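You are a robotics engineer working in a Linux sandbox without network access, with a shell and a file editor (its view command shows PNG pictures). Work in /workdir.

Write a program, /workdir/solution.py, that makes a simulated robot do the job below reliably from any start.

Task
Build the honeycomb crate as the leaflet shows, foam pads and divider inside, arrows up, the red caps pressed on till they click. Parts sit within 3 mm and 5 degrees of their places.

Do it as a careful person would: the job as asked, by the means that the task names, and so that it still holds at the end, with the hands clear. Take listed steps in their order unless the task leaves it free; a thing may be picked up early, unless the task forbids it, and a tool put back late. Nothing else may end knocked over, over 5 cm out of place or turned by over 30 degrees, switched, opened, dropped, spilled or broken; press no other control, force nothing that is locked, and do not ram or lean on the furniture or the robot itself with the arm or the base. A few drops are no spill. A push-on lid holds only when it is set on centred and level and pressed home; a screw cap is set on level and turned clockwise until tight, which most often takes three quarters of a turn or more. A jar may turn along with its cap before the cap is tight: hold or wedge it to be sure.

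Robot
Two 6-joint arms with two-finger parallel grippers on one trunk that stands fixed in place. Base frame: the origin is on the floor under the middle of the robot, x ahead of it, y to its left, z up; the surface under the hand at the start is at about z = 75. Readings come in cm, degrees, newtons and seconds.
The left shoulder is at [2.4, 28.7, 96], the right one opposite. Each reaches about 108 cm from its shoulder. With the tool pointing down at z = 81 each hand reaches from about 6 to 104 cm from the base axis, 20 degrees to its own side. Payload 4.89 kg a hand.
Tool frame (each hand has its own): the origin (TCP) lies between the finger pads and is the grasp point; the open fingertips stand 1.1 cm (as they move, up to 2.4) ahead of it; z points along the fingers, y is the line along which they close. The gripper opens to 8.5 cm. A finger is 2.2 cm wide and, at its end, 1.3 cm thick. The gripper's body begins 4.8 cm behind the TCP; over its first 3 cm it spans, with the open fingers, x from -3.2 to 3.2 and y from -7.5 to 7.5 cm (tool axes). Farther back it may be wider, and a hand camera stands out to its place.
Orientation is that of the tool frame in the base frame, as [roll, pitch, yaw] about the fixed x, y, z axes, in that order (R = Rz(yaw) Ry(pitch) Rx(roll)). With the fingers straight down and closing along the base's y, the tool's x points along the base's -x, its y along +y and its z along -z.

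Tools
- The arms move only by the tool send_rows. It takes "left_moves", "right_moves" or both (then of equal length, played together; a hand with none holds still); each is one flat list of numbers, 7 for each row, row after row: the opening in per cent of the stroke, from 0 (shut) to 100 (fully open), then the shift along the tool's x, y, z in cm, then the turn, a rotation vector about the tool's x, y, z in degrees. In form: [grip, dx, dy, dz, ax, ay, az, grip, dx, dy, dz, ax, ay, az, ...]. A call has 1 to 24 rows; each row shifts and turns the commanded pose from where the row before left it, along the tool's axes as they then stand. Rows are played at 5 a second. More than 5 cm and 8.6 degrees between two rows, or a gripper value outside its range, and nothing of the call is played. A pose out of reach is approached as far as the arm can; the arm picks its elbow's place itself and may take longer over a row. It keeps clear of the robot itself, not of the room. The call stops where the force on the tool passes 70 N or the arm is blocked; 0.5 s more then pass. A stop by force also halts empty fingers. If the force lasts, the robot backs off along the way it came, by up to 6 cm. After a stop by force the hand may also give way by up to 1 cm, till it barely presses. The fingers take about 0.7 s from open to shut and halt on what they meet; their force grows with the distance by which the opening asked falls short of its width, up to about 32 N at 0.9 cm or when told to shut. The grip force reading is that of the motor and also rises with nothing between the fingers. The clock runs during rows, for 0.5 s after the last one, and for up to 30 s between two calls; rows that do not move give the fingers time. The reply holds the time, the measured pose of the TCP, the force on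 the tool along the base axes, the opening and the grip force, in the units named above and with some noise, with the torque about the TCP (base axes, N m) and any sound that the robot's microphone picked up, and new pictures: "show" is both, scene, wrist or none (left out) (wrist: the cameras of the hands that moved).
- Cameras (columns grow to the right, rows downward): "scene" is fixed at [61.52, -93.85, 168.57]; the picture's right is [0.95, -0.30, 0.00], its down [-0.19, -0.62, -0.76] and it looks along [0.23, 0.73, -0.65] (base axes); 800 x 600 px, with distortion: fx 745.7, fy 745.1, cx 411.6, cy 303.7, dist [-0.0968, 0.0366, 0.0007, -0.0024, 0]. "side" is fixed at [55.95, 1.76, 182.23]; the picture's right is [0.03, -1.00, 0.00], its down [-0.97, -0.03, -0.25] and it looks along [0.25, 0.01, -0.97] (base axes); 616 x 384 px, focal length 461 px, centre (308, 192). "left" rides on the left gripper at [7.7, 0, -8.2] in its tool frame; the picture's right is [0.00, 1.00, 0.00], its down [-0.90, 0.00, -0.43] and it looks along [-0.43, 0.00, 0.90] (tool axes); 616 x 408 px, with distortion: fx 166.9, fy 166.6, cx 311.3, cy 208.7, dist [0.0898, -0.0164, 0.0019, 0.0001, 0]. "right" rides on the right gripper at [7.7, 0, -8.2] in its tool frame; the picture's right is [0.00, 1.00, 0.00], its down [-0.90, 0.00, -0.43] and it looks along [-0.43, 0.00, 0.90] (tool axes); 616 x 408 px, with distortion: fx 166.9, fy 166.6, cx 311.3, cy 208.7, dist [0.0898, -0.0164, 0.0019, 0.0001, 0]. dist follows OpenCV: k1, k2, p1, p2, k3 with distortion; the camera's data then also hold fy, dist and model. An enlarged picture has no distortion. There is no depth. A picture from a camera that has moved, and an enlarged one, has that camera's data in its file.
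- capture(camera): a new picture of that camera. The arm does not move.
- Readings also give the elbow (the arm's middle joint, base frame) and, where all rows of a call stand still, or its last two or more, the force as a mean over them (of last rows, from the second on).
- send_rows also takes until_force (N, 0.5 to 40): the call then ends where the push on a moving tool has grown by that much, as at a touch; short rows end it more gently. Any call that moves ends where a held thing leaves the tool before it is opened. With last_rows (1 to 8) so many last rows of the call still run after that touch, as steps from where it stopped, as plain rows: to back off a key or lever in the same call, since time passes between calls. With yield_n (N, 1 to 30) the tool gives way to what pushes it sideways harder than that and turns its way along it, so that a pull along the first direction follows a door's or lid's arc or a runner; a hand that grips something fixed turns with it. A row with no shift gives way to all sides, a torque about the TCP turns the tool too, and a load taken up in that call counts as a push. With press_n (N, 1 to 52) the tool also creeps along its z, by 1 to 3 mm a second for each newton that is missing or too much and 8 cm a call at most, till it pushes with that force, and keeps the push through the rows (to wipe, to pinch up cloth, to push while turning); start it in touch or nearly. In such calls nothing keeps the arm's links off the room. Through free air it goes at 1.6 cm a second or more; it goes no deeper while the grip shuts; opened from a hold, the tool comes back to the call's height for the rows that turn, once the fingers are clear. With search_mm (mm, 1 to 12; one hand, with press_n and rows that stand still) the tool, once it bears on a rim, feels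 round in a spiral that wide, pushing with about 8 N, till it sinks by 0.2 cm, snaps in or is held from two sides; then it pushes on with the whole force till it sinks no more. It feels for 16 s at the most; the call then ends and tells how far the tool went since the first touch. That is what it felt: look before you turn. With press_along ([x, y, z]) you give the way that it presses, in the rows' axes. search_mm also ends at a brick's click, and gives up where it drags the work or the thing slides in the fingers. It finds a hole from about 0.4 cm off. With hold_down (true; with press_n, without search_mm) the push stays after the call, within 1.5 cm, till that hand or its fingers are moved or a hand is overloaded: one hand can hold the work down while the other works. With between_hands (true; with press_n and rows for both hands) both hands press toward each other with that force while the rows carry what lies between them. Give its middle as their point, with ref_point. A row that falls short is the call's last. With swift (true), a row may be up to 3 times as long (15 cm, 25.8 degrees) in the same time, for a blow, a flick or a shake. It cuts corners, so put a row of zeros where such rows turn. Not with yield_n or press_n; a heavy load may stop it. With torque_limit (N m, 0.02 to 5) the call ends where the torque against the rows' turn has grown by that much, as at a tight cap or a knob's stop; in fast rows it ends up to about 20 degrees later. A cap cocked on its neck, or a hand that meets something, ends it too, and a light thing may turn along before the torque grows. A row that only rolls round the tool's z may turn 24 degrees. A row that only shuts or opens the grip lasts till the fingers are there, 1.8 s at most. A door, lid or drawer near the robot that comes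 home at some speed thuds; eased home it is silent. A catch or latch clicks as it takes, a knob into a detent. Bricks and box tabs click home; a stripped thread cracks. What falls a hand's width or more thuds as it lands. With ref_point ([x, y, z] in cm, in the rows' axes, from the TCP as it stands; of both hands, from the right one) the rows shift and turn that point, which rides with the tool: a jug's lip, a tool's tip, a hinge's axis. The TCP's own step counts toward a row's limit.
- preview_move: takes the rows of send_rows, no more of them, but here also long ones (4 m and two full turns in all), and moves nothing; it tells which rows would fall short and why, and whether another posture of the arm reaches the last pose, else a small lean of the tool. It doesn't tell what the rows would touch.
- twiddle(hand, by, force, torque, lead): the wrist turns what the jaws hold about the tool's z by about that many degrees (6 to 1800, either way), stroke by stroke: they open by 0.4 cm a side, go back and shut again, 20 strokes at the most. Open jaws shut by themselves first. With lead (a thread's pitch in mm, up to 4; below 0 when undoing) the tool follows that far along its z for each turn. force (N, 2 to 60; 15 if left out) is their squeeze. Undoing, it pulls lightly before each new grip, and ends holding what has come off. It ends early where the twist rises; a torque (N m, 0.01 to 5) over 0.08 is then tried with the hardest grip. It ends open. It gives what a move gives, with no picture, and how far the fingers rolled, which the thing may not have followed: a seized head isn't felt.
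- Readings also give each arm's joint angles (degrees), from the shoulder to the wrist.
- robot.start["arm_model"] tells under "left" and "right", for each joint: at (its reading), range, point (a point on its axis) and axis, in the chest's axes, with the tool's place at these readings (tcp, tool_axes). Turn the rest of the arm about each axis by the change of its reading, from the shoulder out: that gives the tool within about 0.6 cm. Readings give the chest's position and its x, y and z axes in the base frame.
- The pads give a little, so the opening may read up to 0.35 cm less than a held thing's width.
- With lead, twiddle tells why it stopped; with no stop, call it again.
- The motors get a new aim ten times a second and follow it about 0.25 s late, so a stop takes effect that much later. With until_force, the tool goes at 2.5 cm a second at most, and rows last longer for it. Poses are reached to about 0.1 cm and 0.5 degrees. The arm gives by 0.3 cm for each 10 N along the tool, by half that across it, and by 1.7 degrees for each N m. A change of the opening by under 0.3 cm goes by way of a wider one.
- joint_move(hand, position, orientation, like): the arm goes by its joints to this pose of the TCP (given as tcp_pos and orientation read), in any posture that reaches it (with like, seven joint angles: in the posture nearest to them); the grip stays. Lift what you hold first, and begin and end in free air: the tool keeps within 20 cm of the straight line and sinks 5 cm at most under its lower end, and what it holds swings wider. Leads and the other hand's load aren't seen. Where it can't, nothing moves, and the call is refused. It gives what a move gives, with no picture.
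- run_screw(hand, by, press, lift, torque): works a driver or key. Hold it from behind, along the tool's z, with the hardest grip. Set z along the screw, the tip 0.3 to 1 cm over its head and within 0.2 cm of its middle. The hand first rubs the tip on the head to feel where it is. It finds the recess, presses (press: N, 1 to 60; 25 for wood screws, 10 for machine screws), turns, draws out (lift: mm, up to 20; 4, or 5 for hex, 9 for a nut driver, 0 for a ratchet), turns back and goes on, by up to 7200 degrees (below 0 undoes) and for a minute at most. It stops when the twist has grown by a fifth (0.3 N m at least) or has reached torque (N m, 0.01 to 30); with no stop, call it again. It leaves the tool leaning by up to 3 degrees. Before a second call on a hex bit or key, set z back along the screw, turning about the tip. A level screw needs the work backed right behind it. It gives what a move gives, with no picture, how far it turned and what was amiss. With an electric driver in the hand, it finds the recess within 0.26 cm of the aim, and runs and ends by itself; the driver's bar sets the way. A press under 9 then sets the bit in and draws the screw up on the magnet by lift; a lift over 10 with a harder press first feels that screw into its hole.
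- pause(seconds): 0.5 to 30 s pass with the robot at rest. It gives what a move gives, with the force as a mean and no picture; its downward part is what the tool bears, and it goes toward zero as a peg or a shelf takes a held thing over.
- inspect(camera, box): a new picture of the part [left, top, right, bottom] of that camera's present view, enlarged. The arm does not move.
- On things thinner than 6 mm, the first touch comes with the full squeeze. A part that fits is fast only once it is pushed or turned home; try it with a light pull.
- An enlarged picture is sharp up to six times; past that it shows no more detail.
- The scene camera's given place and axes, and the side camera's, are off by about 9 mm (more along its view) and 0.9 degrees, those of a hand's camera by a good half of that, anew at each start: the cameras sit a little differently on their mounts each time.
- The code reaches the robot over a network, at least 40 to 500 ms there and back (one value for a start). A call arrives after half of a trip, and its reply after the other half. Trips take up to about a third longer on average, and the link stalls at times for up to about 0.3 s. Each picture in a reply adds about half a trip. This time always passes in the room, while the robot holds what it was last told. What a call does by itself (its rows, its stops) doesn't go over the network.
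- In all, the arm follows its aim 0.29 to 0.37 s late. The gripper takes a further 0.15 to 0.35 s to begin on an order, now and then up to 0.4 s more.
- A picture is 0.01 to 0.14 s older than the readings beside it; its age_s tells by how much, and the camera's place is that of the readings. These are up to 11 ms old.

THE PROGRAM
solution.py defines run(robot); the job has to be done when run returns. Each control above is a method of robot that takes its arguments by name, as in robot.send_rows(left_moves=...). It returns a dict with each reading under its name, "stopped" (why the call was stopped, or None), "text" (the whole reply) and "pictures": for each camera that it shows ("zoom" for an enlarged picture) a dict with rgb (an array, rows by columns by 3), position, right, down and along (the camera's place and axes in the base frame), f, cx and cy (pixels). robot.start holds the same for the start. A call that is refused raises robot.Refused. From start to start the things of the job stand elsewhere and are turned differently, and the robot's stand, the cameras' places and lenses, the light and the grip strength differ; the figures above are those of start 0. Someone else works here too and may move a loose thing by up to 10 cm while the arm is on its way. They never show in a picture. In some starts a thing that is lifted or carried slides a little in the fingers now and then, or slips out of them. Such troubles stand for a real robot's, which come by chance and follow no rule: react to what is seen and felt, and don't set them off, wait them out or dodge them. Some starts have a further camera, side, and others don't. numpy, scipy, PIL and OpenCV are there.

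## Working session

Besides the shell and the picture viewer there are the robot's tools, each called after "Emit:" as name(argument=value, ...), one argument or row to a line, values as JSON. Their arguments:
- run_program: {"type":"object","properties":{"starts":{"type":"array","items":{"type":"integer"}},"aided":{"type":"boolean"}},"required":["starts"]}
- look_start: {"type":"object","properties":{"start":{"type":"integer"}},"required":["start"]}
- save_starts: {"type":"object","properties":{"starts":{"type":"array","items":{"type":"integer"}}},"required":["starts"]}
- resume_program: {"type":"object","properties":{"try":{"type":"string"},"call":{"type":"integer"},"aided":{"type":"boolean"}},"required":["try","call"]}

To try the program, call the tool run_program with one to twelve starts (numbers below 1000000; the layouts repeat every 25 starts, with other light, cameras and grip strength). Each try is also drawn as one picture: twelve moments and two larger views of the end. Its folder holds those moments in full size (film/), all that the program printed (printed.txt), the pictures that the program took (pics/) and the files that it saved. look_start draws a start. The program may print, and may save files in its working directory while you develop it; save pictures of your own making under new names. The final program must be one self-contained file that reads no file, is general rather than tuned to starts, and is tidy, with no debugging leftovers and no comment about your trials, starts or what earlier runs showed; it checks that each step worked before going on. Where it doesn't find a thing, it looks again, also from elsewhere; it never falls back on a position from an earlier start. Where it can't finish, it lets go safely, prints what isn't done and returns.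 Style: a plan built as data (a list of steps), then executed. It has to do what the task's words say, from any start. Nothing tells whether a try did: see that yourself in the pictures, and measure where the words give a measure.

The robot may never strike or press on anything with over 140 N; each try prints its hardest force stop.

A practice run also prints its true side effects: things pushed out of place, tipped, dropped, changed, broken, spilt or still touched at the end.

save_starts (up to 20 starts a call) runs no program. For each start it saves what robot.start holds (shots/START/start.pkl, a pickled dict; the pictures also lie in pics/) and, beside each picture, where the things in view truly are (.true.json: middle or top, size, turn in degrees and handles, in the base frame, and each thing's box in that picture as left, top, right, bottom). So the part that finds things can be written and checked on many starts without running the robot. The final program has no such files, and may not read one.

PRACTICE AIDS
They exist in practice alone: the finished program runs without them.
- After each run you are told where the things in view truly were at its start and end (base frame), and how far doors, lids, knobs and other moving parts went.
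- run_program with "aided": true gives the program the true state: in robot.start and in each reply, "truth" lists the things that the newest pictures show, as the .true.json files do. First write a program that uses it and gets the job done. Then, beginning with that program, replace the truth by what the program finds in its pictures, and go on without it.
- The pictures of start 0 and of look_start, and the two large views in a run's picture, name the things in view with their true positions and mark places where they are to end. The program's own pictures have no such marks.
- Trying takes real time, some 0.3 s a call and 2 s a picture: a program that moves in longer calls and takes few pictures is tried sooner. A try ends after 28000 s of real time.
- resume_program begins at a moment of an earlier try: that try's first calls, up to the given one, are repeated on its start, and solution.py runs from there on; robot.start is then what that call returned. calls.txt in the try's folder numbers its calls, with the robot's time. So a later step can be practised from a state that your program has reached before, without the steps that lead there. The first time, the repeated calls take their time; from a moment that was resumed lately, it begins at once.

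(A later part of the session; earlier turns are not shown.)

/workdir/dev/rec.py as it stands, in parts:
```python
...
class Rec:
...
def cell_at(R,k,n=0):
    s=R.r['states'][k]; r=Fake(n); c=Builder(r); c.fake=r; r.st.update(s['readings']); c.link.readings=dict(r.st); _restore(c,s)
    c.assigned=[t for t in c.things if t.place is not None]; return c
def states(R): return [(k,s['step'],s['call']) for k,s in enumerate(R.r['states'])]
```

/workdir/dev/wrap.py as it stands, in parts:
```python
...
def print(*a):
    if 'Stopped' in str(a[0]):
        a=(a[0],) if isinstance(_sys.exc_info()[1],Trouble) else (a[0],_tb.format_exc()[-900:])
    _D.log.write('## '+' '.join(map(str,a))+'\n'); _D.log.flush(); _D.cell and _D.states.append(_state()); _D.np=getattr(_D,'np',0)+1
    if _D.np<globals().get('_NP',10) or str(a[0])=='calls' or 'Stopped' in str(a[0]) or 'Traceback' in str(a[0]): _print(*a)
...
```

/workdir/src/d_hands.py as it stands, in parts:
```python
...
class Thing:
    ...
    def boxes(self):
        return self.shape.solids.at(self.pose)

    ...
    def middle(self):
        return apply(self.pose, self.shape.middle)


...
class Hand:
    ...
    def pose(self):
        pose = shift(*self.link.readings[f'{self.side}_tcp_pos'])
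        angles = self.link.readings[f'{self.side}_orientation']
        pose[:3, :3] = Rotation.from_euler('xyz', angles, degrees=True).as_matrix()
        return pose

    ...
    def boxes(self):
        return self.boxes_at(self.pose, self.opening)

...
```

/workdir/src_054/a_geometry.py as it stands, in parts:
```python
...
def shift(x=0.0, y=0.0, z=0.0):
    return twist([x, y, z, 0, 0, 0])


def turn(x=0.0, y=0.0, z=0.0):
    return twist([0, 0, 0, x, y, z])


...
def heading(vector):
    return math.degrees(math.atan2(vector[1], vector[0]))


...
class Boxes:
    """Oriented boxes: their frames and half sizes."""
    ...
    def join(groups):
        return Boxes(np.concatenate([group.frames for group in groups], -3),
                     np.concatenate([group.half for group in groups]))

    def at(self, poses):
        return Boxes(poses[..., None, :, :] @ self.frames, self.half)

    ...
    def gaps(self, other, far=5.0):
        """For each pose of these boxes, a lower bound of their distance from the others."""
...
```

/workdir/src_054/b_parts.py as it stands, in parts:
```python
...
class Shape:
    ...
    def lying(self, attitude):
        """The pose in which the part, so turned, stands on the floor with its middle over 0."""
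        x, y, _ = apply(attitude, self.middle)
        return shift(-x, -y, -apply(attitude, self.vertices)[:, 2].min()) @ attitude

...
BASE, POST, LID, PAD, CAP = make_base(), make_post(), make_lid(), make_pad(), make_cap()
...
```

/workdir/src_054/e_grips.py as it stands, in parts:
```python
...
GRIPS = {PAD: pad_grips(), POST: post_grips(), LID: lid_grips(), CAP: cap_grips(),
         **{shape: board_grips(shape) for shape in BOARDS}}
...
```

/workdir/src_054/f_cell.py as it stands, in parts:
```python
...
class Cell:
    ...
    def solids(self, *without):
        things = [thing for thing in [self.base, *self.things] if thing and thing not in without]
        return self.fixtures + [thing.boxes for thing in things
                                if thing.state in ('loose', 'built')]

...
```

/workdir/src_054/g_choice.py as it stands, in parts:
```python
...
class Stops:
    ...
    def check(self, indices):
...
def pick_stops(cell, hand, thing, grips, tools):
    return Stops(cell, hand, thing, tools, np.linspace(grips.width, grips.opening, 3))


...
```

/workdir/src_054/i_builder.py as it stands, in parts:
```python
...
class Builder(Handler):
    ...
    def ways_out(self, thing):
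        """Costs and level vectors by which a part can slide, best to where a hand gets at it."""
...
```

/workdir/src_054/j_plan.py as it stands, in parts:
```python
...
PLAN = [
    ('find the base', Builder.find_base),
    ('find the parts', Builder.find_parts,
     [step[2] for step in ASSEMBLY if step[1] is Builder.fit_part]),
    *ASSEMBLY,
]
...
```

```bash
cd /workdir && ls dev; cat src/f_cell.py
```

```text
build.sh
cams0.pkl
cases.pkl
cases.py
drop.py
ed.py
ends.py
fake.py
final_042.py
final_047.py
final_054.py
hov.py
keep0.py
kin.py
kin2.py
lg.sh
lib0.py
lib1.py
meas1.py
mech1.py
mech2.py
mont.py
offs.py
rec.py
res.py
sm.sh
t.py
tk.py
tr.py
vis0.py
wallstress.py
wrap.py
x1.py
x2.py
x3.py
# ---------------------------------------------------------------- the work cell: ways and looks

BENCH_GUESS = 75.0
TALLEST = 14.0              # no part on the bench stands higher
BENCH_IN_FRONT = 18.5       # from the base to safely past the bench's edge
ROOM_ON_THE_LEFT = 53.7     # from the base to the room's wall
ROOM_ON_THE_RIGHT = 48.0    # from the base to the things of another job
ROOM_BEHIND = 28.0          # from the base to where the leaflets may stand
ELBOW_ROOM = 2.0            # that a working hand leaves to the one that watches
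INLAND = 20.0               # loads are carried this far behind the bench's edge


def around(point, radius, height=0.0):
    """Points that outline a round region."""
    return np.array(barrel((radius, -height / 2), (radius, height / 2), sides=8)) + point


class Passage:
    """The room that one hand has for a move, with or without a load."""

    def __init__(self, hand, obstacles, openings, load=None):
        self.hand, self.obstacles, self.openings, self.load = hand, obstacles, set(openings), load
        self.least_slack = min(-0.4, hand.slack(hand.pose[None])[0] - 0.4)

    def gaps(self, poses):
        """The distance from all obstacles at each pose; far below zero out of reach."""
        bodies = [self.hand.body(poses, opening) for opening in self.openings]
        if self.load:
            bodies.append(self.load.thing.shape.solids.at(poses @ self.load.hold))
        gaps = np.min([body.gaps(self.obstacles) for body in bodies], axis=0)
        return np.where(self.hand.slack(poses) > self.least_slack, gaps, -99.0)

    def least_gap(self, waypoints):
        legs = [between(a, b, 1.5, 4.0) for a, b in zip(waypoints, waypoints[1:])]
        poses = np.concatenate([waypoints[:1], *legs])
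        return self.gaps(poses).min() if self.hand.slack(poses).min() > self.least_slack else -99.0

    def freed(self, pose):
        """The pose lifted till the load is out of its guides."""
        poses = lifted(np.arange(3, 14, 0.5)) @ pose
        return poses[np.argmax(self.gaps(poses) > 0.6)]

    def column(self, pose):
        """Poses above one, drawn back where reach runs out, to which the way is straight."""
        heights = np.arange(0, 30, 1.5)
        poses = lifted(heights) @ pose
        lack = (0.8 - self.hand.slack(poses)).clip(0, 8)
        back = unit((self.hand.shoulder - pose[:3, 3]) * (1, 1, 0))
        poses[:, :3, 3] += np.outer((1.2 * (lack - min(lack[0], 0.5))).clip(0, heights), back)
        gaps = self.gaps(poses)
        tight = np.clip(gaps[0] - 0.3, -50, 0.2)
        passable = np.cumprod(gaps >= tight).astype(bool)
        for index in np.nonzero(passable & (lack > 0))[0]:
            passable[index] = self.least_gap([pose, poses[index]]) >= tight
        return [(end, gap) for end, gap in zip(poses[passable], gaps[passable]) if gap > 0.4]

    def exits(self, pose):
        """Roomier poses in any direction from a tight one, to which the way is no tighter."""
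        steps = RANDOM.uniform((-12, -10, 0, -12, -12, -15), (4, 10, 9, 12, 12, 15), (300, 6))
        poses = shift(*pose[:3, 3]) @ twist(steps) @ shift(*-pose[:3, 3]) @ pose
        gaps, tight = self.gaps(poses), np.clip(self.gaps(pose[None])[0] - 0.1, -50, 0.2)
        ends = [poses[index] for index in np.argsort(-gaps)[:60] if gaps[index] > 0.6]
        return itertools.islice((end for end in ends if self.least_gap([pose, end]) >= tight), 5)

    def crossing(self, a, b):
        """The straight way between two poses, on which the wrist does not wind past its stop."""
        middle = midway(a, b)
        first, half, last = self.hand.rolls(np.array([a, middle, b]))
        return [a, b] if abs(first - last) < 160 else [
            a, middle @ turn(z=(first + last) / 2 - half), b]

    def detour(self, a, b):
        middle = (a[:3, 3] + b[:3, 3]) / 2 + RANDOM.uniform((-22, -12, -3), (3, 12, 14))
        azimuth = heading(middle - self.hand.shoulder) + RANDOM.uniform(-60, 60)
        return [a, shift(*middle) @ leaning(azimuth, RANDOM.uniform(0, 35)), b]

    def route(self, start, goal):
        """Waypoints, if any, that lead up and over to above the goal: low, short and clear."""
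        wanted = 2.2 + (0.12 * self.load.thing.shape.radius if self.load else 0)

        def cost(waypoints, gap):
            points = np.array(waypoints)[:, :3, 3]
            length = np.linalg.norm(np.diff(points, axis=0), axis=1).sum()
            return length + 2 * points[:, 2].mean() + 15 * max(0, wanted - gap)

        pairs = [([a, b], min(gap_a, gap_b)) for (a, gap_a), (b, gap_b)
                 in itertools.product(self.column(start), self.column(goal))]
        pairs.sort(key=lambda pair: cost(*pair))
        best, lowest = [], np.inf
        for ends, gap in pairs:
            if cost(ends, gap) >= lowest:
                break
            waypoints = self.crossing(*ends)
            gap = self.least_gap(waypoints)
            if gap > 0.4 and cost(ends, gap) < lowest:
                best, lowest = waypoints, cost(ends, gap)
        for index in RANDOM.integers(len(pairs), size=150) if pairs and not best else ():
            waypoints = self.detour(*pairs[index][0])
            gap = self.least_gap(waypoints)
            if gap > 0.4 and cost(waypoints, gap) < lowest:
                best, lowest = waypoints, cost(waypoints, gap)
        return best


class Cell:
    """What is known of the bench, and how the hands get about over it and look at it."""

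    def __init__(self, robot):
        self.link = Link(robot)
        self.hands = [Hand(self.link, side) for side in ('left', 'right')]
        self.base, self.things, self.fixtures = None, [], []
        self.bench = BENCH_GUESS

    def other(self, hand):
        return self.hands[hand is self.hands[0]]

    def nearer_hand(self, point):
        return min(self.hands, key=lambda hand: np.linalg.norm(hand.shoulder - point))

    def solids(self, *without):
        things = [thing for thing in [self.base, *self.things] if thing and thing not in without]
        return self.fixtures + [thing.boxes for thing in things
                                if thing.state in ('loose', 'built')]

    def level(self, point):
        """The height of the highest known thing around a point."""
        corners = Boxes.join(self.solids()).corners().reshape(-1, 3)
        return corners[(np.abs(corners - point)[:, :2] < 14).all(1), 2].max(initial=self.bench)

    def floor_under(self, point):
        depth = Boxes.join(self.solids()).first_hits(point, -UP[None])[0]
        return max(self.bench, point[2] - depth)

    def room(self):
        """The bench, what borders on it, and all space that a part not yet found may take."""
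        lost = [thing for thing in self.things if thing.state == 'lost']
        charted = self.fixtures and not lost
        spans = [(self.front, 200, -150, 150, 0, self.bench + (0 if charted else TALLEST))]
        for thing in lost:
            x, y, z = thing.middle
            top = min(z + thing.shape.size[2] / 2, self.bench + 22,
                      self.level(thing.middle) + 2 * thing.shape.radius)
            spans += [(x - 12, x + 12, y - 12, y + 12, 0, top)]
        if self.base:
            y = self.base.pose[1, 3]
            spans += [(-50, 200, y + ROOM_ON_THE_LEFT, 150, 0, 200),
                      (self.front, 200, -150, y - ROOM_ON_THE_RIGHT, 0, self.bench + TALLEST)]
        return Boxes.spanning(*spans)

    @property
    def front(self):
        return self.base.pose[0, 3] - BENCH_IN_FRONT if self.base else 30.0

    @property
    def leaflets(self):
        foot = shift(self.base.pose[0, 3] + ROOM_BEHIND, self.base.pose[1, 3], self.bench)
        return Boxes.spanning((0, 30, -90, 28, 0, 40)).at(foot @ turn(y=20))

    def passage(self, hand, *openings):
        other = self.other(hand)
        obstacles = [self.room(), other.boxes, *other.burden(other.pose), *self.solids()]
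        return Passage(hand, Boxes.join(obstacles), [round(hand.opening, 1), *openings], hand.load)

    def prospect(self, hand, thing, openings, load=None):
        """The room that a hand will have to work on a thing, while the other hand watches."""
        watcher = self.other(hand)
        body = watcher.boxes_at(self.lookout(watcher), WIDE)
        obstacles = [self.room(), Boxes(body.frames, body.half + ELBOW_ROOM)]
        return Passage(hand, Boxes.join(obstacles + self.solids(thing)), openings, load)

    def over_base(self, point):
        return (np.abs(apply(inv(self.base.pose), point)[:2]) < BASE.size[:2] / 2).all()

    def inland_route(self, passage, goal):
        """Waypoints, if any, that keep a load back from the edge over which it could fall."""
        start, load = passage.hand.pose, passage.load

        def behind(pose):
            lack = self.front + INLAND - apply(pose @ load.hold, load.thing.shape.middle)[0]
            return [shift(lack) @ pose] if lack > 4 else []

        if not load or np.linalg.norm((goal - start)[:2, 3]) < 10:
            return []
        low = shift(z=1.5) @ start
        way, room = [low, *behind(low)], min(2, passage.gaps(low[None])[0])
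        if len(way) < 2 or passage.least_gap(way) < max(0.6, room - 0.1):
            way = []
        for stop in [*behind(goal), goal]:
            leg = passage.route(way[-1] if way else start, stop)
            if not leg:
                return []
            way += leg
        return way

    def travel(self, hand, goal, opening=WIDE):
        """Takes the hand to a pose; empty fingers take the opening on the way."""
        opening = hand.grip if hand.load else opening
        if max(difference(hand.pose, goal)) < 0.7 and hand.grip == opening:
            return
        passage = self.passage(hand, *[] if hand.load else [opening])
        waypoints = self.inland_route(passage, goal) or passage.route(hand.pose, goal)
        if not waypoints and passage.column(goal):
            end = next((end for end in passage.exits(hand.pose) if passage.route(end, goal)), None)
            if end is not None:
                hand.feel(end, force=10)
                waypoints = passage.route(hand.pose, goal)
        if not waypoints:
            raise Blocked(f'there is no free way for the {hand.side} hand')
        hand.grip = opening
        if hand.move(*waypoints):
            raise Blocked(f'the {hand.side} hand was stopped on its way')
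        if difference(waypoints[-1], goal)[0] > 0.1 and hand.feel(goal, force=10):
            hand.feel(shift(z=1.5) @ hand.pose, force=20)

    def park(self, hand):
        self.travel(hand, shift(52, 32 * hand.sign, self.bench + 33) @ leaning(0, 0))

    def park_empty_hands(self):
        """Tries each hand twice, as one may be in the way of the other."""
        for hand in self.hands * 2:
            if not hand.load:
                with suppress(Blocked):
                    self.park(hand)

    def lookout(self, hand):
        """A pose well back on the hand's own side, with its camera on the crate."""
        crate = apply(self.base.home, (0, 0, WALL_HEIGHT))
        return viewpoint(crate, -45 * hand.sign, 35, 46, above=3)

    def watch(self, hand):
        self.travel(hand, self.lookout(hand))

    def picture(self, hand, points):
        return hand.picture(points, Boxes.join([arm.boxes for arm in self.hands]))

    def look(self, point, radius, count):
        hand = self.nearer_hand(point)
        self.watch(self.other(hand))
        return self.survey(hand, point, radius, count)

    def survey(self, hand, point, radius, count):
        """Views of a region from sides that differ as much as reach and the way of sight allow."""
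        near = max(19.0, 1.6 * radius)
        poses = np.array([viewpoint(point, azimuth, tilt, distance)
                          for azimuth in range(-120, 121, 20) for tilt in (0, 12, 24, 36, 46)
                          for distance in (near, near + 6, near + 13)])
        room = self.passage(hand, WIDE).gaps(poses), hand.body(poses, WIDE).gaps(self.leaflets)
        poses = poses[np.min([*room, hand.slack(poses)], axis=0) > 2.5]
        eyes = (poses @ CAMERA)[:, :3, 3]
        rays = unit(eyes - point)
        spots = around(point + UP, radius / 2)[::2]
        solids = Boxes.join([self.other(hand).boxes, *self.solids()])
        merit = np.array([(solids.first_hits(eye, spots - eye) > 1).mean() for eye in eyes])
        merit += rays[:, 2] - 0.012 * np.linalg.norm(eyes - point, axis=1)
        merit += RANDOM.uniform(0, 0.05, len(eyes))
        novelty, views = np.full(len(eyes), 0.55), []
        region = around(point, radius, min(radius, 12))
        for _ in range(min(count + 3, len(poses))):
            best = np.argmax(merit + novelty)
            novelty = np.minimum(novelty, np.linalg.norm(rays - rays[best], axis=1))
            merit[best] = -9
            try:
                self.travel(hand, poses[best])
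            except Trouble:
                continue
            views.append(self.picture(hand, region))
            if len(views) == count:
                break
        if len(views) < 2:
            views += [self.picture(arm, region) for arm in self.hands]
        return views


# ---------------------------------------------------------------- finding the parts

STATIONS = [(10, 30), (17, 3), (-2, -28), (13, -27), (22, 30), (0, 22), (6, -20), (5, -38)]


def resting(shape, centre, extent, floor, step):
    """Poses of a shape that stands on the floor, on a grid around the centre."""
    xs, ys = (np.arange(-half, half + step, step) for half in extent)
    count = 1 if shape is CAP else round(6.3 * shape.radius / shape.turns / step / 1.3)
    count = 12 if shape is POST else count
    yaws = np.arange(count) * 360 / shape.turns / count
    x, y, yaw = (grid.ravel() for grid in np.meshgrid(xs + centre[0], ys + centre[1], yaws))
    return twist(np.c_[x, y, 0 * x + floor, 0 * x, 0 * x, yaw]).astype(np.float32)


class Finder(Cell):
    """Finds the base and the parts, at the start and whenever one has gone astray."""

    def glimpse_base(self):
        """The hand whose camera first sees the base, and roughly where that is."""
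        for ahead, aside, hand in itertools.product((72, 55), (8, 30), self.hands):
            spot = np.array([ahead, aside * hand.sign, self.bench])
            self.travel(hand, viewpoint(spot, 0, 12, 40))
            matcher = Matcher(BASE, [self.picture(hand, np.zeros((0, 3)))])
            seeds = resting(BASE, spot, (25, 40), self.bench + DECK_HEIGHT, 1.5)
            fits = matcher.discover(matcher.shortlist(seeds, 0.7, 500), (2, 2, 2, 0, 0, 8), 4)
            if fits and fits[0].sure:
                return hand, fits[0].pose @ turn(z=180 * (fits[0].pose[1, 0] < 0))
            self.park(hand)
        raise Trouble('the base is not to be seen')

    def calibrate_on(self, hand, base):
        stations = [(0, 25, 24, 20, 0), (-75, 28, 24, 20, 9), (-95, 0, 24, 20, -9),
                    (-30, -12, 27, 20, 0), (0, 3, 22, 30, 12), (75, 0, 24, 20, 0),
                    (60, 18, 25, 20, -8), (-45, 35, 50, -5, 0)]
        deck = apply(base, block(-14, 14, -10.7, 10.7, -1, 1))
        views = []
        for azimuth, tilt, distance, above, aside in stations:
            pose = viewpoint(base[:3, 3], azimuth * hand.sign, tilt, distance, above)
            with suppress(Trouble):
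                self.travel(hand, pose @ shift(y=aside * hand.sign))
                views.append(self.picture(hand, deck))
        self.park(hand)
        if len(views) < 5:
            raise Trouble(f'the {hand.side} hand cannot get a good look at the base')
        return calibrate(hand.camera, views, base)

    def find_base(self):
        """Finds the base, and calibrates both cameras on it till they agree."""
        for hand in self.hands:
            self.park(hand)
        for _ in range(3):
            hand, rough = self.glimpse_base()
            first = self.calibrate_on(hand, rough)
            second = self.calibrate_on(self.other(hand), first.pose)
            apart, _ = difference(first.pose, second.pose)
            if min(first.edges, second.edges) > 0.7 and apart < 0.3:
                pose = midway(first.pose, second.pose)
                self.base, self.bench = Thing(BASE, pose, pose, 'built'), pose[2, 3] - DECK_HEIGHT
                return
        raise Trouble('the two cameras do not agree on where the base is')

    def vacant(self, shape, poses, overlap=0.4):
        """At which of the poses the shape leaves room for the known parts, lean as these may."""
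        known = [(thing.shape.core if thing.state == 'built' else thing.shape.foot).at(thing.pose)
                 for thing in [self.base, *self.things] if thing.state in ('loose', 'built')]
        return shape.core.at(poses).gaps(Boxes.join(known), far=0.0) > -overlap

    def spot(self, shape, views, centre):
        """Yields fits of parts of a shape, not yet known, that stand upright around the centre."""
        held_up = shape in STANDING
        step = {LID: 1.5, PAD: 1.2, POST: 0.9}.get(shape, 0.7)
        spread = (step * 1.3, step * 1.3, 0, 0, 0, {CAP: 0, POST: 25}.get(shape, 8))
        seeds = resting(shape, centre, (17, 15), self.bench + held_up * HOLDER_HEIGHT, step)
        seeds = Matcher(shape, views, self.solids()).shortlist(seeds, step / 2, 4000)
        while len(seeds):
            matcher = Matcher(shape, views, self.solids())
            seeds = matcher.shortlist(seeds[self.vacant(shape, seeds)], step / 2, 4000)
            fits = [fit for fit in matcher.discover(seeds, spread, 4)
                    if fit.good and self.vacant(shape, fit.pose)[0]]
            if not fits:
                return
            yield fits[0]

    def stations(self):
        """Points to look at, which together cover the bench on both sides of the base."""
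        return [self.base.pose[:3, 3] + (x, y, 2 - DECK_HEIGHT) for x, y in STATIONS]

    def could_rest(self, fit):
        """Whether a part would stay as the fit has it: lying on the bench, or touching another."""
        shape = fit.shape
        points = apply(fit.pose, shape.vertices)
        floor = min(points[:, 2].min(), self.bench + HOLDER_HEIGHT)
        feet = points[points[:, 2] < max(floor, self.bench) + 0.4] - apply(fit.pose, shape.middle)
        lies = ((feet @ spun(8)[:, :3, 0].T).max(0, initial=-1) > 0).all()
        return lies or shape.solids.at(fit.pose).gaps(Boxes.join(self.solids()))[0] < 0.3

    def credit(self, fit):
        return fit.merit() - 0.2 * fit.count * (not self.could_rest(fit))

    def laid_flat(self, shape, pose):
        """The pose tipped onto the nearest of the part's sides, on whatever is below it."""
        middle, axis = apply(pose, shape.middle), pose[:3, np.abs(pose[2, :3]).argmax()]
        tipping = unit(np.cross(axis, UP * axis[2])) * math.degrees(math.acos(min(1, abs(axis[2]))))
        pose = shift(*middle) @ turn(*tipping) @ shift(*-middle) @ pose
        return shift(z=self.floor_under(middle) - apply(pose, shape.vertices)[:, 2].min()) @ pose

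    def scrutinise(self, fit):
        """The fit again, from closer views of its own."""
        shape = fit.shape
        views = self.look(apply(fit.pose, shape.middle), shape.radius + 3, 3)
        matcher = Matcher(shape, views, self.solids())
        swing = min(30, 50 / shape.radius)
        free = matcher.fit(fit.pose, (0.8, 0.8, 0.8, swing, swing, swing), tries=3000)
        flat = matcher.fit(self.laid_flat(shape, free.pose), (1.2, 1.2, 0, 0, 0, swing))
        level = matcher.fit(fit.pose, (0.8, 0.8, 0, 0, 0, swing / 2))
        doubts = (flat, 0), (level, 0.05 * (tilt_of(fit.pose) > 0.1)), (free, 0.05)
        fit, _ = max(doubts, key=lambda pair: self.credit(pair[0]) - pair[1] * pair[0].count)
        return matcher.right_way(max([fit, *matcher.look_alikes(fit.pose)], key=Fit.merit))

    def find_parts(self, needed):
        """Looks over the bench till all the needed parts are found."""
        def missing(shape):
            return needed.count(shape) - sum(thing.shape is shape for thing in self.things)

        for point in self.stations() * 2:
            if not any(map(missing, needed)):
                break
            views = self.look(point, 18, 4)
            for shape in (LID, PAD, CAP, POST, LONG_WALL, DIVIDER, SHORT_WALL):
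                if shape is SHORT_WALL and missing(LONG_WALL) + missing(DIVIDER):
                    continue
                for fit in itertools.islice(self.spot(shape, views, point), missing(shape)):
                    if fit.likely and (not fit.sure or fit.pose[2, 2] < 0):
                        fit = self.scrutinise(fit)
                    if not (fit.sure and self.vacant(shape, fit.pose)[0]):
                        break
                    self.things.append(Thing(shape, fit.pose, shape.upright(fit.pose)))
        lacking = sorted({shape.name for shape in needed if missing(shape)})
        if lacking:
            raise Trouble(f'not found on the bench: {", ".join(lacking)}')
        self.add_fixtures()

    def add_fixtures(self):
        """Notes the holder and the rack, which lie under the posts and the boards."""
        for thing in self.things:
            if thing.shape is POST:
                spans = (-3, 3, -3, 3, -HOLDER_HEIGHT, 0), (-0.5, 0.5, -0.5, 0.5, 0, PEG_HEIGHT)
            elif thing.shape in BOARDS:
                spans = [(-11, 11, -2, 2, -HOLDER_HEIGHT, 0)]
                spans += [(-9, 9, 0.7 * side, 1.2 * side, 0, RACK_HEIGHT) for side in (1, -1)]
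            else:
                continue
            self.fixtures.append(Boxes.spanning(*spans).at(thing.home))

    def strewn(self, shape, centre, count):
        """Random poses in which a part may have come down on what stands around the centre."""
        cells = np.mgrid[-80:80, -80:80].reshape(2, -1).T * 0.5
        eye = np.r_[centre[:2], 1e4]
        rays = np.c_[cells, np.full(len(cells), self.bench - eye[2])]
        depth = Boxes.join(self.solids()).first_hits(eye, rays).clip(max=1)
        relief = (eye[2] + depth * rays[:, 2]).reshape(160, 160).astype(np.float32)
        sides = twist([[0, 0, 0, x, y, 0] for x, y in
                       ((0, 0), (0, 0), (180, 0), (90, 0), (-90, 0), (0, 90), (0, -90))])
        points = np.r_[shape.points[:50], shape.coats[0][1][:24]] - shape.middle
        size, batches = 10000, []
        for _ in range(count // size):
            tilt = unit(RANDOM.normal(size=(size, 2))) * 60 * RANDOM.uniform(size=(size, 1)) ** 2
            spot = RANDOM.uniform(-1, 1, (size, 6)) * (17, 17, 0, 0, 0, 180)
            poses = twist(spot) @ twist(np.pad(tilt, ((0, 0), (3, 1))))
            poses = (poses @ RANDOM.choice(sides, size)).astype(np.float32)
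            x, y, z = Matcher.turned(poses, points) + poses[:, :3, 3].T[..., None]
            lifts = np.sort(relief[(2 * x + 80).astype(int), (2 * y + 80).astype(int)] - z)
            poses[:, 2, 3] = lifts[np.arange(size), -RANDOM.choice((1, 2, 6), size)]
            batches.append(shift(*centre[:2]) @ poses @ shift(*-shape.middle))
        return np.concatenate(batches).astype(np.float32)

    def stray_edges(self, shape, views, centre):
        """Frames along straight edges that the views agree on and that no known thing has."""
        ends = np.concatenate([one.cross(two, shape.colour)
                               for one, two in itertools.permutations(views, 2)])
        spans = ends[:, 1] - ends[:, 0]
        lengths = np.linalg.norm(spans, axis=1)
        usable = (3 < lengths) & (lengths < 2 * shape.radius) & (ends[..., 2] > self.bench).all(1)
        usable &= (np.abs(ends - centre) < 22).all((1, 2))
        frames = framed(ends[usable].mean(1), unit(spans[usable]))
        probes = Boxes.spanning((0,) * 6).at(frames)
        frames = frames[probes.gaps(Boxes.join(self.solids()), far=1.0) > 0.3]
        stick = (-1.8, 1.8, -0.01, 0.01, -0.01, 0.01)
        matcher = Matcher(Shape('edge', shape.colour, [block(*stick)], [stick], 0.3), views,
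                          self.solids())
        return frames[np.argsort(-matcher.edge_share(frames, 0.05, ...))[:100]]

    def trace(self, thing, views, centre):
        """The fit of a lost part that lies in any way around the centre; or None."""
        shape = thing.shape
        matcher = Matcher(shape, views, self.solids())
        spread = (1, 1, 1, *[min(30, 70 / shape.radius)] * 3)
        hints = [thing.pose, thing.home]
        if thing.place is not None:
            hints.append(self.base.pose @ thing.place)
        fits = [matcher.fit(hint, spread) for hint in hints]
        if not any(fit.sure and self.could_rest(fit) and self.vacant(shape, fit.pose)[0]
                   for fit in fits):
            for seeds in (self.strewn(shape, centre, 300000),
                          shape.laid_along(self.stray_edges(shape, views, centre), 3000)):
                seeds = matcher.shortlist(seeds, 0.5, 5000)
                seeds = matcher.breed(seeds, lambda poses: self.vacant(shape, poses, 0.7))
                fits += matcher.discover(seeds, spread, 5)
            fits += itertools.islice(self.spot(shape, views, centre), 1)
        fits = [fit for fit in fits if fit.good and self.vacant(shape, fit.pose)[0]]
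        return max(fits, key=self.credit, default=None)

    def audit(self, views):
        """Notes which of the loose parts in view have been knocked askew, or knocked away."""
        for thing in self.things:
            if thing.state != 'loose' or thing.shape is CAP:
                continue
            matcher = Matcher(thing.shape, views, self.solids(thing))
            fit = matcher.judge(thing.pose)
            standing = thing.shape in STANDING and tilt_of(thing.pose) < 20
            if standing and fit.count > 100 and not fit.sure:
                spread = (2, 0.3, 0.2, 16, 1, 2)
                spread = (0.3, 0.3, 0.3, 20, 20, 10) if thing.shape is POST else spread
                askew = matcher.fit(thing.pose, spread, thing.pose, 3000)
                if askew.edges > 0.45 and askew.beats(fit, 0.12):
                    fit, thing.pose = askew, askew.pose
            if fit.count > 150 and fit.edges < 0.55:
                thing.state = 'lost'

    def relocate(self, thing):
        """Looks for a part that has been moved or dropped, first where it was last."""
        shape, last = thing.shape, thing.middle
        last[2] = self.floor_under(last + 40 * UP) + 2
        stations = sorted(self.stations(), key=lambda point: np.linalg.norm(point - last))
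        for point in [last, last, *stations[:5]]:
            views = self.look(point, 16, 4)
            self.audit(views)
            fit = self.trace(thing, views, point)
            fit = fit and fit.likely and self.scrutinise(fit)
            if fit and fit.sure and self.vacant(shape, fit.pose)[0]:
                thing.pose = shape.upright(fit.pose) if shape in (PAD, DIVIDER) else fit.pose
                thing.state = 'loose'
                return self.audit(views)
        raise Trouble(f'the {shape.name} is not to be found', 4)
```

```bash
cd /workdir && cat dev/wrap.py; ls runs/053_start160 shots | head -60
```

```text
# ======================= development wrapper (not part of the final program)
import pickle as _pk, time as _tm, traceback as _tb
np.set_printoptions(precision=2,suppress=True,linewidth=170)
class _D: views=[]; fits=[]; moves=[]; n=0; truth=None; t0=_tm.process_time(); w0=_tm.time(); cell=None
def _show(T): return np.r_[T[:3,3],Rotation.from_matrix(T[:3,:3]).as_euler('xyz',degrees=True)]
class _Robot:
    def __init__(s,r): s.r=r; s.start=r.start; s.Refused=r.Refused
    def __getattr__(s,name):
        def call(**kw):
            if _tm.time()-_D.w0>globals().get('_WALL',2100): raise RuntimeError('out of time')
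            out=getattr(s.r,name)(**kw); _D.n+=1
            if name=='send_rows': _D.moves.append((kw,{k:out[k] for k in out if k.endswith(('tcp_pos','orientation','ft_force','width','stopped'))}))
            if name=='inspect': _D.truth=out.get('truth')
            if name=='send_rows':
                h='left' if 'left_moves' in kw else 'right'
                heard=[l for l in out['text'].split('\n') if l.startswith('heard')]
                F=np.array(out[h+'_ft_force']); heard+=[l[l.find('can:'):] for l in out['text'].split('\n') if 'as far as the arm can' in l]
                _D.log.write(f"{_D.n} t={out['clock']} {h} rows={len(kw[h+'_moves'])//7} {kw.get('until_force','')} p={out[h+'_tcp_pos']} o={out[h+'_orientation']} w={out[h+'_width']} F={F} {out['stopped'] or ''} {heard or ''}\n"); _D.log.flush()
                if (heard and 'snap' not in str(heard)) or (out['stopped'] and 'until_force' not in kw) or np.linalg.norm(F)>20: print(f'  #{_D.n}',h,out[h+'_tcp_pos'],F,(out['stopped'] or '')[:70],heard)
            return out
        return call
_vi=View.__init__
def _view_init(self,picture,camera,tool,body):
    _vi(self,picture,camera,tool,body); self.id=len(_D.views); self.truth=_D.truth
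    _D.views.append(dict(pic={k:v for k,v in picture.items() if k!='rgb'},tool=tool,body=(body.frames,body.half),balance=camera.balance,error=camera.error.copy(),truth=_D.truth,call=_D.n,side=[h.side for h in _D.cell.hands if h.camera is camera][0]))
    cv2.imwrite(f'v{self.id}.png',picture['rgb'][:,:,::-1])
View.__init__=_view_init
_ci=Cell.__init__
def _cell_init(self,robot): _D.cell=self; _ci(self,robot)
Cell.__init__=_cell_init
_NAMES={'post':'corner post','cap':'corner cap','pad':'foam pad','lid':'crate lid','divider':'white divider'}
def _err(shape,pose,views):
    c=apply(pose,shape.middle); ts=[]
    for v in views:
        t=v.truth or []; t=t['things'] if isinstance(t,dict) else t
        ts+=[x for x in t if x['name']==_NAMES.get(shape.name,shape.name)]
    if not ts: return ''
    t=min(ts,key=lambda t:np.linalg.norm(c-t['centre'])); return f"err {c-t['centre']} tilt {tilt_of(pose):.1f}/{t['tilt']}"
_mi=Matcher.__init__
def _m_init(self,shape,views,others=()): _mi(self,shape,views,others); self.others=others
Matcher.__init__=_m_init
_mf=Matcher.fit; _md=Matcher.discover
def _rec(self,kind,f,**kw):
    _D.fits.append(dict(kind=kind,shape=self.shape.name,views=[v.id for v in self.views],errors=[v.camera.error.copy() for v in self.views],others=[(b.frames,b.half) for b in self.others],result=f.pose,edges=f.edges,colour=f.colour,call=_D.n,**kw))
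    _D.log.write(f'   fit{len(_D.fits)-1} {kind} {self.shape.name} v{[v.id for v in self.views]} {_show(f.pose)} e={f.edges:.2f} c={f.colour:.2f} {_err(self.shape,f.pose,self.views)}\n')
def _m_fit(self,pose,spread,pivot=None,tries=1500):
    f=_mf(self,pose,spread,pivot,tries)
    if not getattr(self,'quiet',0): _rec(self,'fit',f,pose=pose,spread=spread,pivot=pivot,tries=tries)
    return f
def _m_disc(self,seeds,spread,count):
    self.quiet=1; fs=_md(self,seeds,spread,count); self.quiet=0
    for f in fs[:2]:
        if f is fs[0] or f.good: _rec(self,'discover',f,spread=spread)
    return fs
Matcher.fit=_m_fit; Matcher.discover=_m_disc
_mh=Handler.measure_hold
def _mh2(self,hand,views):
    h=hand.load.hold; r=_mh(self,hand,views); d=difference(h,hand.load.hold); _D.log.write(f'   hold {hand.load.thing.shape.name} {r} {d[0]:.2f} {d[1]:.1f} {"SLID" if d[0]>.9 or d[1]>4 else ""}\n'); return r
Handler.measure_hold=_mh2
_SN={s.name:s for s in (BASE,POST,LID,PAD,CAP,*BOARDS)}
def _state():
    c=_D.cell
    return dict(call=_D.n,step=_D.step,cams={h.side:(h.camera.error.copy(),h.camera.balance) for h in c.hands},base=c.base.pose.copy() if c.base else None,bench=c.bench,
      things=[(t.shape.name,t.pose.copy(),t.home.copy(),t.state) for t in c.things],extra=[{k:v for k,v in vars(t).items() if k not in('shape','pose','home','state')} for t in c.things],fixtures=[(b.frames,b.half) for b in c.fixtures],
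      hands={h.side:(h.grip,h.aim.copy(),h.load and (c.things.index(h.load.thing),h.load.hold.copy(),h.load.width,h.load.release)) for h in c.hands},
      readings={k:v for k,v in c.link.readings.items() if k not in ('pictures','truth')})
def _restore(c,s):
    for h in c.hands: h.camera.error,h.camera.balance=s['cams'][h.side]
    c.base=Thing(BASE,s['base'],s['base'],'built'); c.bench=s['base'][2,3]-DECK_HEIGHT
    c.things=[Thing(_SN[n],p,hm,st) for n,p,hm,st in s['things']]
    for t,e in zip(c.things,s.get('extra',[])): vars(t).update(e)
    hs=[t.pose for t in c.things]
    for t in c.things: t.pose=t.home
    c.fixtures=[]; c.add_fixtures()
    for t,p in zip(c.things,hs): t.pose=p
    for h in c.hands:
        if 'hands' in s:
            h.grip,h.aim,ld=s['hands'][h.side]; h.load=ld and Load(c.things[ld[0]],*ld[1:])
_D.states=[]; _D.step=0
def _stepped(k,title,action):
    def go(*a):
        _D.step=k; _D.states.append(_state()); _D.log.write(f'== {k} {title}\n'); return action(*a)
    return go
PLAN[:]=[(s[0],_stepped(k,s[0],s[1]),*s[2:]) for k,s in enumerate(PLAN)]
_print=print
import warnings as _wn, sys as _sys; _wn.filterwarnings('ignore',message='Gimbal')
def print(*a):
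    if 'Stopped' in str(a[0]):
        a=(a[0],) if isinstance(_sys.exc_info()[1],Trouble) else (a[0],_tb.format_exc()[-900:])
    _D.log.write('## '+' '.join(map(str,a))+'\n'); _D.log.flush(); _D.cell and _D.states.append(_state()); _D.np=getattr(_D,'np',0)+1
    if _D.np<globals().get('_NP',10) or str(a[0])=='calls' or 'Stopped' in str(a[0]) or 'Traceback' in str(a[0]): _print(*a)
_run=run
def run(robot):
    _D.log=open('log.txt','w')
    try: globals().get('_script',_run)(_Robot(robot))
    except Exception: print(_tb.format_exc()[-1500:])
    finally:
        c=_D.cell
        _pk.dump(dict(states=_D.states,moves=_D.moves,views=_D.views,fits=_D.fits,cams={h.side:(h.camera.error,h.camera.balance) for h in c.hands},base=c.base.pose if c.base else None,things=[(t.shape.name,t.pose,t.home,t.state) for t in c.things]),open('rec.pkl','wb'))
runs/053_start160:
calls.txt
film
film.png
log.txt
pics
printed.txt
rec.pkl
solution.py
v0.png
v1.png
v10.png
v100.png
v101.png
v102.png
v103.png
v104.png
v105.png
v106.png
v107.png
v108.png
v109.png
v11.png
v110.png
v111.png
v112.png
v113.png
v114.png
v115.png
v116.png
v117.png
v118.png
v119.png
v12.png
v120.png
v121.png
v122.png
v123.png
v124.png
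v125.png
v126.png
v127.png
v128.png
v129.png
v13.png
v130.png
v131.png
v132.png
v133.png
v134.png
v135.png
v136.png
v137.png
v138.png
v139.png
v14.png
v140.png
v141.png
v142.png
v143.png
```

```bash
cd /workdir && cat dev/fake.py; echo ----; cat dev/cases.py; echo ----; cat dev/rec.py; echo ---; cat dev/ed.py; nproc
```

```text
# kinematic stand-in for planning tests
class Fake:
    def __init__(s,n=0):
        s.start=pickle.load(open(f'/workdir/shots/{n}/start.pkl','rb')); s.st=dict(s.start); s.st['text']=''; s.st['stopped']=None; s.n=0
    def put(s,h,p,o,w=8.5):
        s.st[h+'_tcp_pos']=list(p); s.st[h+'_orientation']=list(o); s.st[h+'_width']=w
    def send_rows(s,**kw):
        s.n+=1
        for h in ('left','right'):
            if h+'_moves' in kw:
                T=tool_of(s.st,h)
                for r in np.reshape(kw[h+'_moves'],(-1,7)): T=T@twist(r[1:])
                w=r[0]*8.5/100
                s.put(h,T[:3,3],Rotation.from_matrix(T[:3,:3]).as_euler('xyz',degrees=True),max(w,getattr(s,'width',{}).get(h,0)))
        return dict(s.st)
import json
SH={'corner post':POST,'corner cap':CAP,'foam pad':PAD,'crate lid':LID,'white divider':DIVIDER,'long wall':LONG_WALL,'short wall':SHORT_WALL}
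def truthlist(n):
    out=[]
    for f in glob.glob(f'/workdir/shots/{n}/pics/*.true.json'):
        d=json.load(open(f)); d=d['things'] if isinstance(d,dict) else d
        for t in d:
            if not any(t['name']==u['name'] and np.linalg.norm(np.subtract(t['centre'],u['centre']))<.5 for u in out): out.append(t)
    return out
def truecell(n,cls=None):
    r=Fake(n); c=(cls or Builder)(r); b=shift(75.2,4,80.3)@turn(z=90); c.base=Thing(BASE,b,b,'built'); c.fake=r
    for t in truthlist(n):
        sh=SH[t['name']]
        if sh in (POST,*BOARDS): continue
        p=shift(*t['centre'][:2],75)@turn(z=t['yaw']); c.things.append(Thing(sh,p,p))
    for y,a in ((-30.5,180),(-25.5,90),(-20.5,0),(-15.5,-90)):
        p=shift(90,y,75.8)@turn(z=a); c.things.append(Thing(POST,p,p))
    for x,sh in ((66.4,SHORT_WALL),(69.7,SHORT_WALL),(73,DIVIDER),(76.3,LONG_WALL),(79.6,LONG_WALL)):
        p=shift(x,-24.5,75.8)@turn(z=90); c.things.append(Thing(sh,p,p))
    c.add_fixtures()
    return c
CORN=[((-1,-1),0),((1,-1),90),((1,1),180),((-1,1),270)]
PLACES=[(PAD,shift(0,-3.7)),(PAD,shift(0,3.7))]+[(POST,shift(x*10.5,y*7.2)@turn(z=a)) for (x,y),a in CORN]+[(DIVIDER,shift())]+[(LONG_WALL,shift(0,y)) for y in (-7.2,7.2)]+[(SHORT_WALL,shift(x)@turn(z=90)) for x in (10.5,-10.5)]+[(LID,shift(z=9.95))]+[(CAP,shift(x*10.5,y*7.2,11.45)) for (x,y),a in CORN]
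----
# drop cases: the cell's belief at a slip, the views after it, and the true poses
exec(open('/workdir/dev/rec.py').read())
import re,os
def things_of(d):
    t=d['truth'] or []; return t['things'] if isinstance(t,dict) else t
def true_pose(shape,x,views):
    R=Rotation.from_euler('zyx',[[x['yaw'],p,r] for p in range(-88,89,2) for r in range(-180,180,2)],degrees=True) if 0 else Rotation.from_euler('xyz',[[r,p,x['yaw']] for p in range(-90,91,2) for r in range(-180,180,2)],degrees=True)
    M=R.as_matrix(); M=M[np.abs(np.degrees(np.arccos(M[:,2,2].clip(-1,1)))-x['tilt'])<1.5]
    P=np.tile(np.eye(4),(len(M),1,1)); P[:,:3,:3]=M; P[:,:3,3]=x['centre']; P=P@shift(*-centre_of(shape))
    if shape is POST: P=(P[:,None]@shift(*shape.middle)@spun(4)@shift(*-shape.middle)).reshape(-1,4,4)
    m=Matcher(shape,views); p=P[np.argmax(m.rate(P,0.2))]
    return m.fit(p,(.2,.2,.2,2,2,2),tries=500)
def centre_of(shape): return shape.middle
def collect(run):
    R=Rec(run); out=[]; n=0; calls=[]
    for l in open(R.d+'/log.txt'):
        m=re.match(r'(\d+) t=',l)
        if m: n=int(m[1])
        if l.startswith('## the') and 'slipped' in l: calls.append((n,l[7:l.index(' slipped')]))
    for n,name in calls:
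        k=[k for k,s in enumerate(R.r['states']) if s['call']==n][-1]; st=R.r['states'][k]
        ids=[i for i,d in enumerate(R.r['views']) if d['call']>n][:4]; truth=[]
        for i in ids:
            for x in things_of(R.r['views'][i]):
                if not any(x['name']==u['name'] and np.linalg.norm(np.subtract(x['centre'],u['centre']))<.5 for u in truth): truth.append(x)
        poses={}; left=list(truth)
        for j,(nm,p,h,s) in sorted(enumerate(st['things']),key=lambda a:a[1][3]=='lost'):
            c=apply(p,SN[nm].middle); xs=[x for x in left if SH[x['name']] is SN[nm]]
            if not xs: continue
            x=min(xs,key=lambda x:np.linalg.norm(c-x['centre'])); d=np.linalg.norm(c-x['centre'])
            if s!='lost' and d>2.5: continue
            left.remove(x)
            if s=='lost' or d>.45: f=true_pose(SN[nm],x,[R.v(i) for i in ids]); poses[j]=f.pose; print(run[4:],n,nm,s,show(f.pose).round(1),round(f.edges,2))
        out.append(dict(run=run,k=k,call=n,name=name,views=ids,poses=poses))
    return out
def cases(): return pickle.load(open('/workdir/dev/cases.pkl','rb')) if os.path.exists('/workdir/dev/cases.pkl') else []
def case_cell(c,true=True):
    R=Rec(c['run']); cell=cell_at(R,c['k'],int(c['run'].split('start')[1])%25); lost=[t for t in cell.things if t.state=='lost'][-1]
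    if true:
        for j,p in c['poses'].items(): cell.things[j].pose=p; cell.things[j].state='loose' if cell.things[j].state=='lost' else cell.things[j].state
    return R,cell,lost
if __name__=='__main__' and len(sys.argv)>1 and sys.argv[0].endswith('cases.py'):
    old=[c for c in cases() if c['run'] not in sys.argv[1:]]
    pickle.dump(old+[c for r in sys.argv[1:] for c in collect(r)],open('/workdir/dev/cases.pkl','wb'))
----
exec(open('/workdir/dev/t.py').read()); exec(open('/workdir/dev/fake.py').read())
SN={s.name:s for s in (BASE,POST,LID,PAD,CAP,*BOARDS)}
class Rec:
    def __init__(s,d):
        s.d='/workdir/runs/'+d; s.r=pickle.load(open(s.d+'/rec.pkl','rb')); s.c={}
        s.cams={h:Camera(e,b) for h,(e,b) in s.r['cams'].items()}
        s.base=s.r['base']
    def v(s,i):
        if i not in s.c:
            d=s.r['views'][i]; pic=dict(d['pic'],rgb=cv2.imread(f'{s.d}/v{i}.png')[:,:,::-1])
            s.c[i]=View(pic,s.cams[d['side']],d['tool'],Boxes(*d['body'])); t=d['truth'] or []
            s.c[i].truth=t['things'] if isinstance(t,dict) else t
        return s.c[i]
    def m(s,k):
        f=s.r['fits'][k]; return Matcher(SN[f['shape']],[s.v(i) for i in f['views']],[Boxes(*b) for b in f['others']]),f
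    def showfit(s,ks,sc=1,nc=2):
        ims=[];names=[]
        for k in ks:
            m,f=s.m(k)
            for i in range(len(m.views)): ims.append(overlay(m,f['result'],i,sc)); names.append(f"fit{k} v{f['views'][i]}")
        sheet(ims,nc,names=names)
    def showviews(s,ids,nc=3,sc=1):
        sheet([cv2.resize(cv2.imread(f'{s.d}/v{i}.png'),None,fx=sc,fy=sc) for i in ids],nc,names=[f'v{i}' for i in ids])
_w=open('/workdir/dev/wrap.py').read(); _SN=SN; exec(_w[_w.index('def _restore'):_w.index('_D.states=[]')])
def cell_at(R,k,n=0):
    s=R.r['states'][k]; r=Fake(n); c=Builder(r); c.fake=r; r.st.update(s['readings']); c.link.readings=dict(r.st); _restore(c,s)
    c.assigned=[t for t in c.things if t.place is not None]; return c
def states(R): return [(k,s['step'],s['call']) for k,s in enumerate(R.r['states'])]
---
def sub(f,a,b):
    f='/workdir/'+f; s=open(f).read(); assert s.count(a)==1,(f,a,s.count(a)); open(f,'w').write(s.replace(a,b))
def cut(f,a,b,new):
    f='/workdir/'+f; s=open(f).read(); assert s.count(a)==1,(f,a,s.count(a)); i=s.index(a); j=s.index(b,i+1) if b else len(s); open(f,'w').write(s[:i]+new+s[j:])
2
```

```bash
cd /workdir && cat dev/t.py | head -40; cat > /tmp/c304.py <<'E'
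exec(open('/workdir/dev/rec.py').read())
R=Rec('053_start160')
def make(mid=(82.5,-34.7),head=242,roll=0,k=None):
    k=k or [k for k,st,call in states(R) if PLAN[st][0]=='stand the divider'][0]
    c=cell_at(R,k,10)
    posts=[t for t in c.things if t.shape is POST]
    t=min(posts,key=lambda t:np.linalg.norm(t.middle[:2]-(81.8,-5.9)))
    att=turn(z=head)@turn(y=90)@turn(z=roll)
    t.pose=shift(*mid,c.bench)@POST.lying(att); t.state='loose'
    return c,t
E
cat > /tmp/t1.py <<'E'
exec(open('/tmp/c304.py').read())
import time
for roll in (0,90,180,270):
    c,t=make(roll=roll)
    print('roll',roll,t.middle.round(2),'x head',heading(t.pose[:3,0]).round() if abs(t.pose[2,0])<.5 else 'vert', t.pose[2,:3].round(1),'gap',t.boxes.gaps(Boxes.join(c.solids(t))) if 0 else t.shape.solids.at(t.pose).gaps(Boxes.join(c.solids(t))))
    for g in GRIPS[POST]:
        for h in c.hands:
            p=pick_stops(c,h,t,g,t.pose@g.approaches); n0=np.isfinite(p.costs).sum(); p.check(np.arange(len(p.tools))); print('  ',g.width,h.side,len(p.tools),n0,np.isfinite(p.costs).sum())
    print('  ways',[(round(a,1),w.round(1)) for a,w in c.ways_out(t)])
E
python3 /tmp/t1.py
```

```text
import sys,glob,pickle,time
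src=''.join(open(f).read() for f in sorted(glob.glob('/workdir/src/[a-z]_*.py')))
exec(compile(src,'sol','exec'),globals())
np.set_printoptions(precision=3,suppress=True,linewidth=170)
def tool_of(st,h):
    T=np.eye(4); T[:3,3]=st[h+'_tcp_pos']; T[:3,:3]=Rotation.from_euler('xyz',st[h+'_orientation'],degrees=True).as_matrix(); return T
def load(f,h,cam):
    d=pickle.load(open(f,'rb')); st=d['state']
    body=Boxes.join([gripper_boxes(st[k+'_width']).at(tool_of(st,k)) for k in ('left','right')])
    v=View(d['pic'],cam,tool_of(st,h),body); v.st=st; v.raw=d['pic']['rgb']; return v
def overlay(m,pose,i=0,sc=2,shade=True):
    v=m.views[i]; im=(np.clip(v.rgb,0,1)**.8*255).astype(np.uint8)[:,:,::-1].copy()
    im=cv2.resize(im,None,fx=sc,fy=sc,interpolation=cv2.INTER_CUBIC)
    shape=m.shape; local=(inv(v.pose)@pose)[None].astype(np.float32)
    seen=m.sight(v,m.depths[i],local,shape.points)[2][0]&m.contours(local,...)[0]
    seen[seen]=~shape.hides(inv(local[0])[:3,3],shape.points[seen])
    pts,edges,normals,n=m.matches(v,m.depths[i],pose,2)
    ok={tuple(p) for p,e,nn in zip(pts,edges,normals) if abs((v.project(apply(pose,[p]))[0]-e)@nn)<1.6}
    for p,q in zip(shape.points[seen],v.project(apply(pose,shape.points[seen]))):
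        cv2.circle(im,tuple(int(x) for x in ((q+.5)*sc-.5)*16),int(16*max(1,sc*.6)),(0,255,0) if tuple(p) in ok else (255,0,255),-1,cv2.LINE_AA,4)
    if shade:
        d=cv2.resize(m.depths[i],None,fx=sc,fy=sc,interpolation=cv2.INTER_NEAREST)[:im.shape[0],:im.shape[1]]
        cs,_=cv2.findContours((d<1000).astype(np.uint8),cv2.RETR_LIST,cv2.CHAIN_APPROX_SIMPLE); cv2.drawContours(im,cs,-1,(255,255,0),1)
    return im
def sheet(ims,nc,out='/tmp/m2.png',names=None):
    h=max(i.shape[0] for i in ims); w=max(i.shape[1] for i in ims)
    c=np.zeros(((len(ims)+nc-1)//nc*h,nc*w,3),np.uint8)
    for k,i in enumerate(ims):
        y,x=k//nc*h,k%nc*w; c[y:y+i.shape[0],x:x+i.shape[1]]=i
        if names: cv2.putText(c,names[k],(x+4,y+14),0,.5,(0,255,255),1)
    cv2.imwrite(out,c)
def show(T): return np.r_[T[:3,3],Rotation.from_matrix(T[:3,:3]).as_euler('xyz',degrees=True)]
def geofit(make,x0,sets,reaches=(8,5,3,2,2),prior=1.):
    """make(x)->list of convex bodies with stable vertex order; sets=[(views,pose)]"""
    x=np.array(x0,float)
    for reach in reaches:
        sh=make(x); V0=np.concatenate([h.points for h in sh.hulls]); data=[]
        # express each sample as a blend of its edge's two vertices
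        E=[]; off=0
        for h in sh.hulls:
roll 0 [ 82.5  -34.7   76.54] x head vert [-1.  0.  0.] gap [-0.8]
   3.1 left 3532 0 0
   3.1 right 3532 530 0
   4.15 left 224 0 0
   4.15 right 224 0 0
   1.0 left 1026 0 0
   1.0 right 1026 126 0
  ways [(np.float64(1.0), array([3.6, 1.1, 0. ])), (np.float64(1.6), array([2.8, 5.3, 0. ])), (np.float64(0.8), array([3., 0., 0.]))]Traceback (most recent call last):
  File "/tmp/t1.py", line 5, in <module>
    print('roll',roll,t.middle.round(2),'x head',heading(t.pose[:3,0]).round() if abs(t.pose[2,0])<.5 else 'vert', t.pose[2,:3].round(1),'gap',t.boxes.gaps(Boxes.join(c.solids(t))) if 0 else t.shape.solids.at(t.pose).gaps(Boxes.join(c.solids(t))))
                                                 ^^^^^^^^^^^^^^^^^^^^^^^^^^^
AttributeError: 'float' object has no attribute 'round'
```

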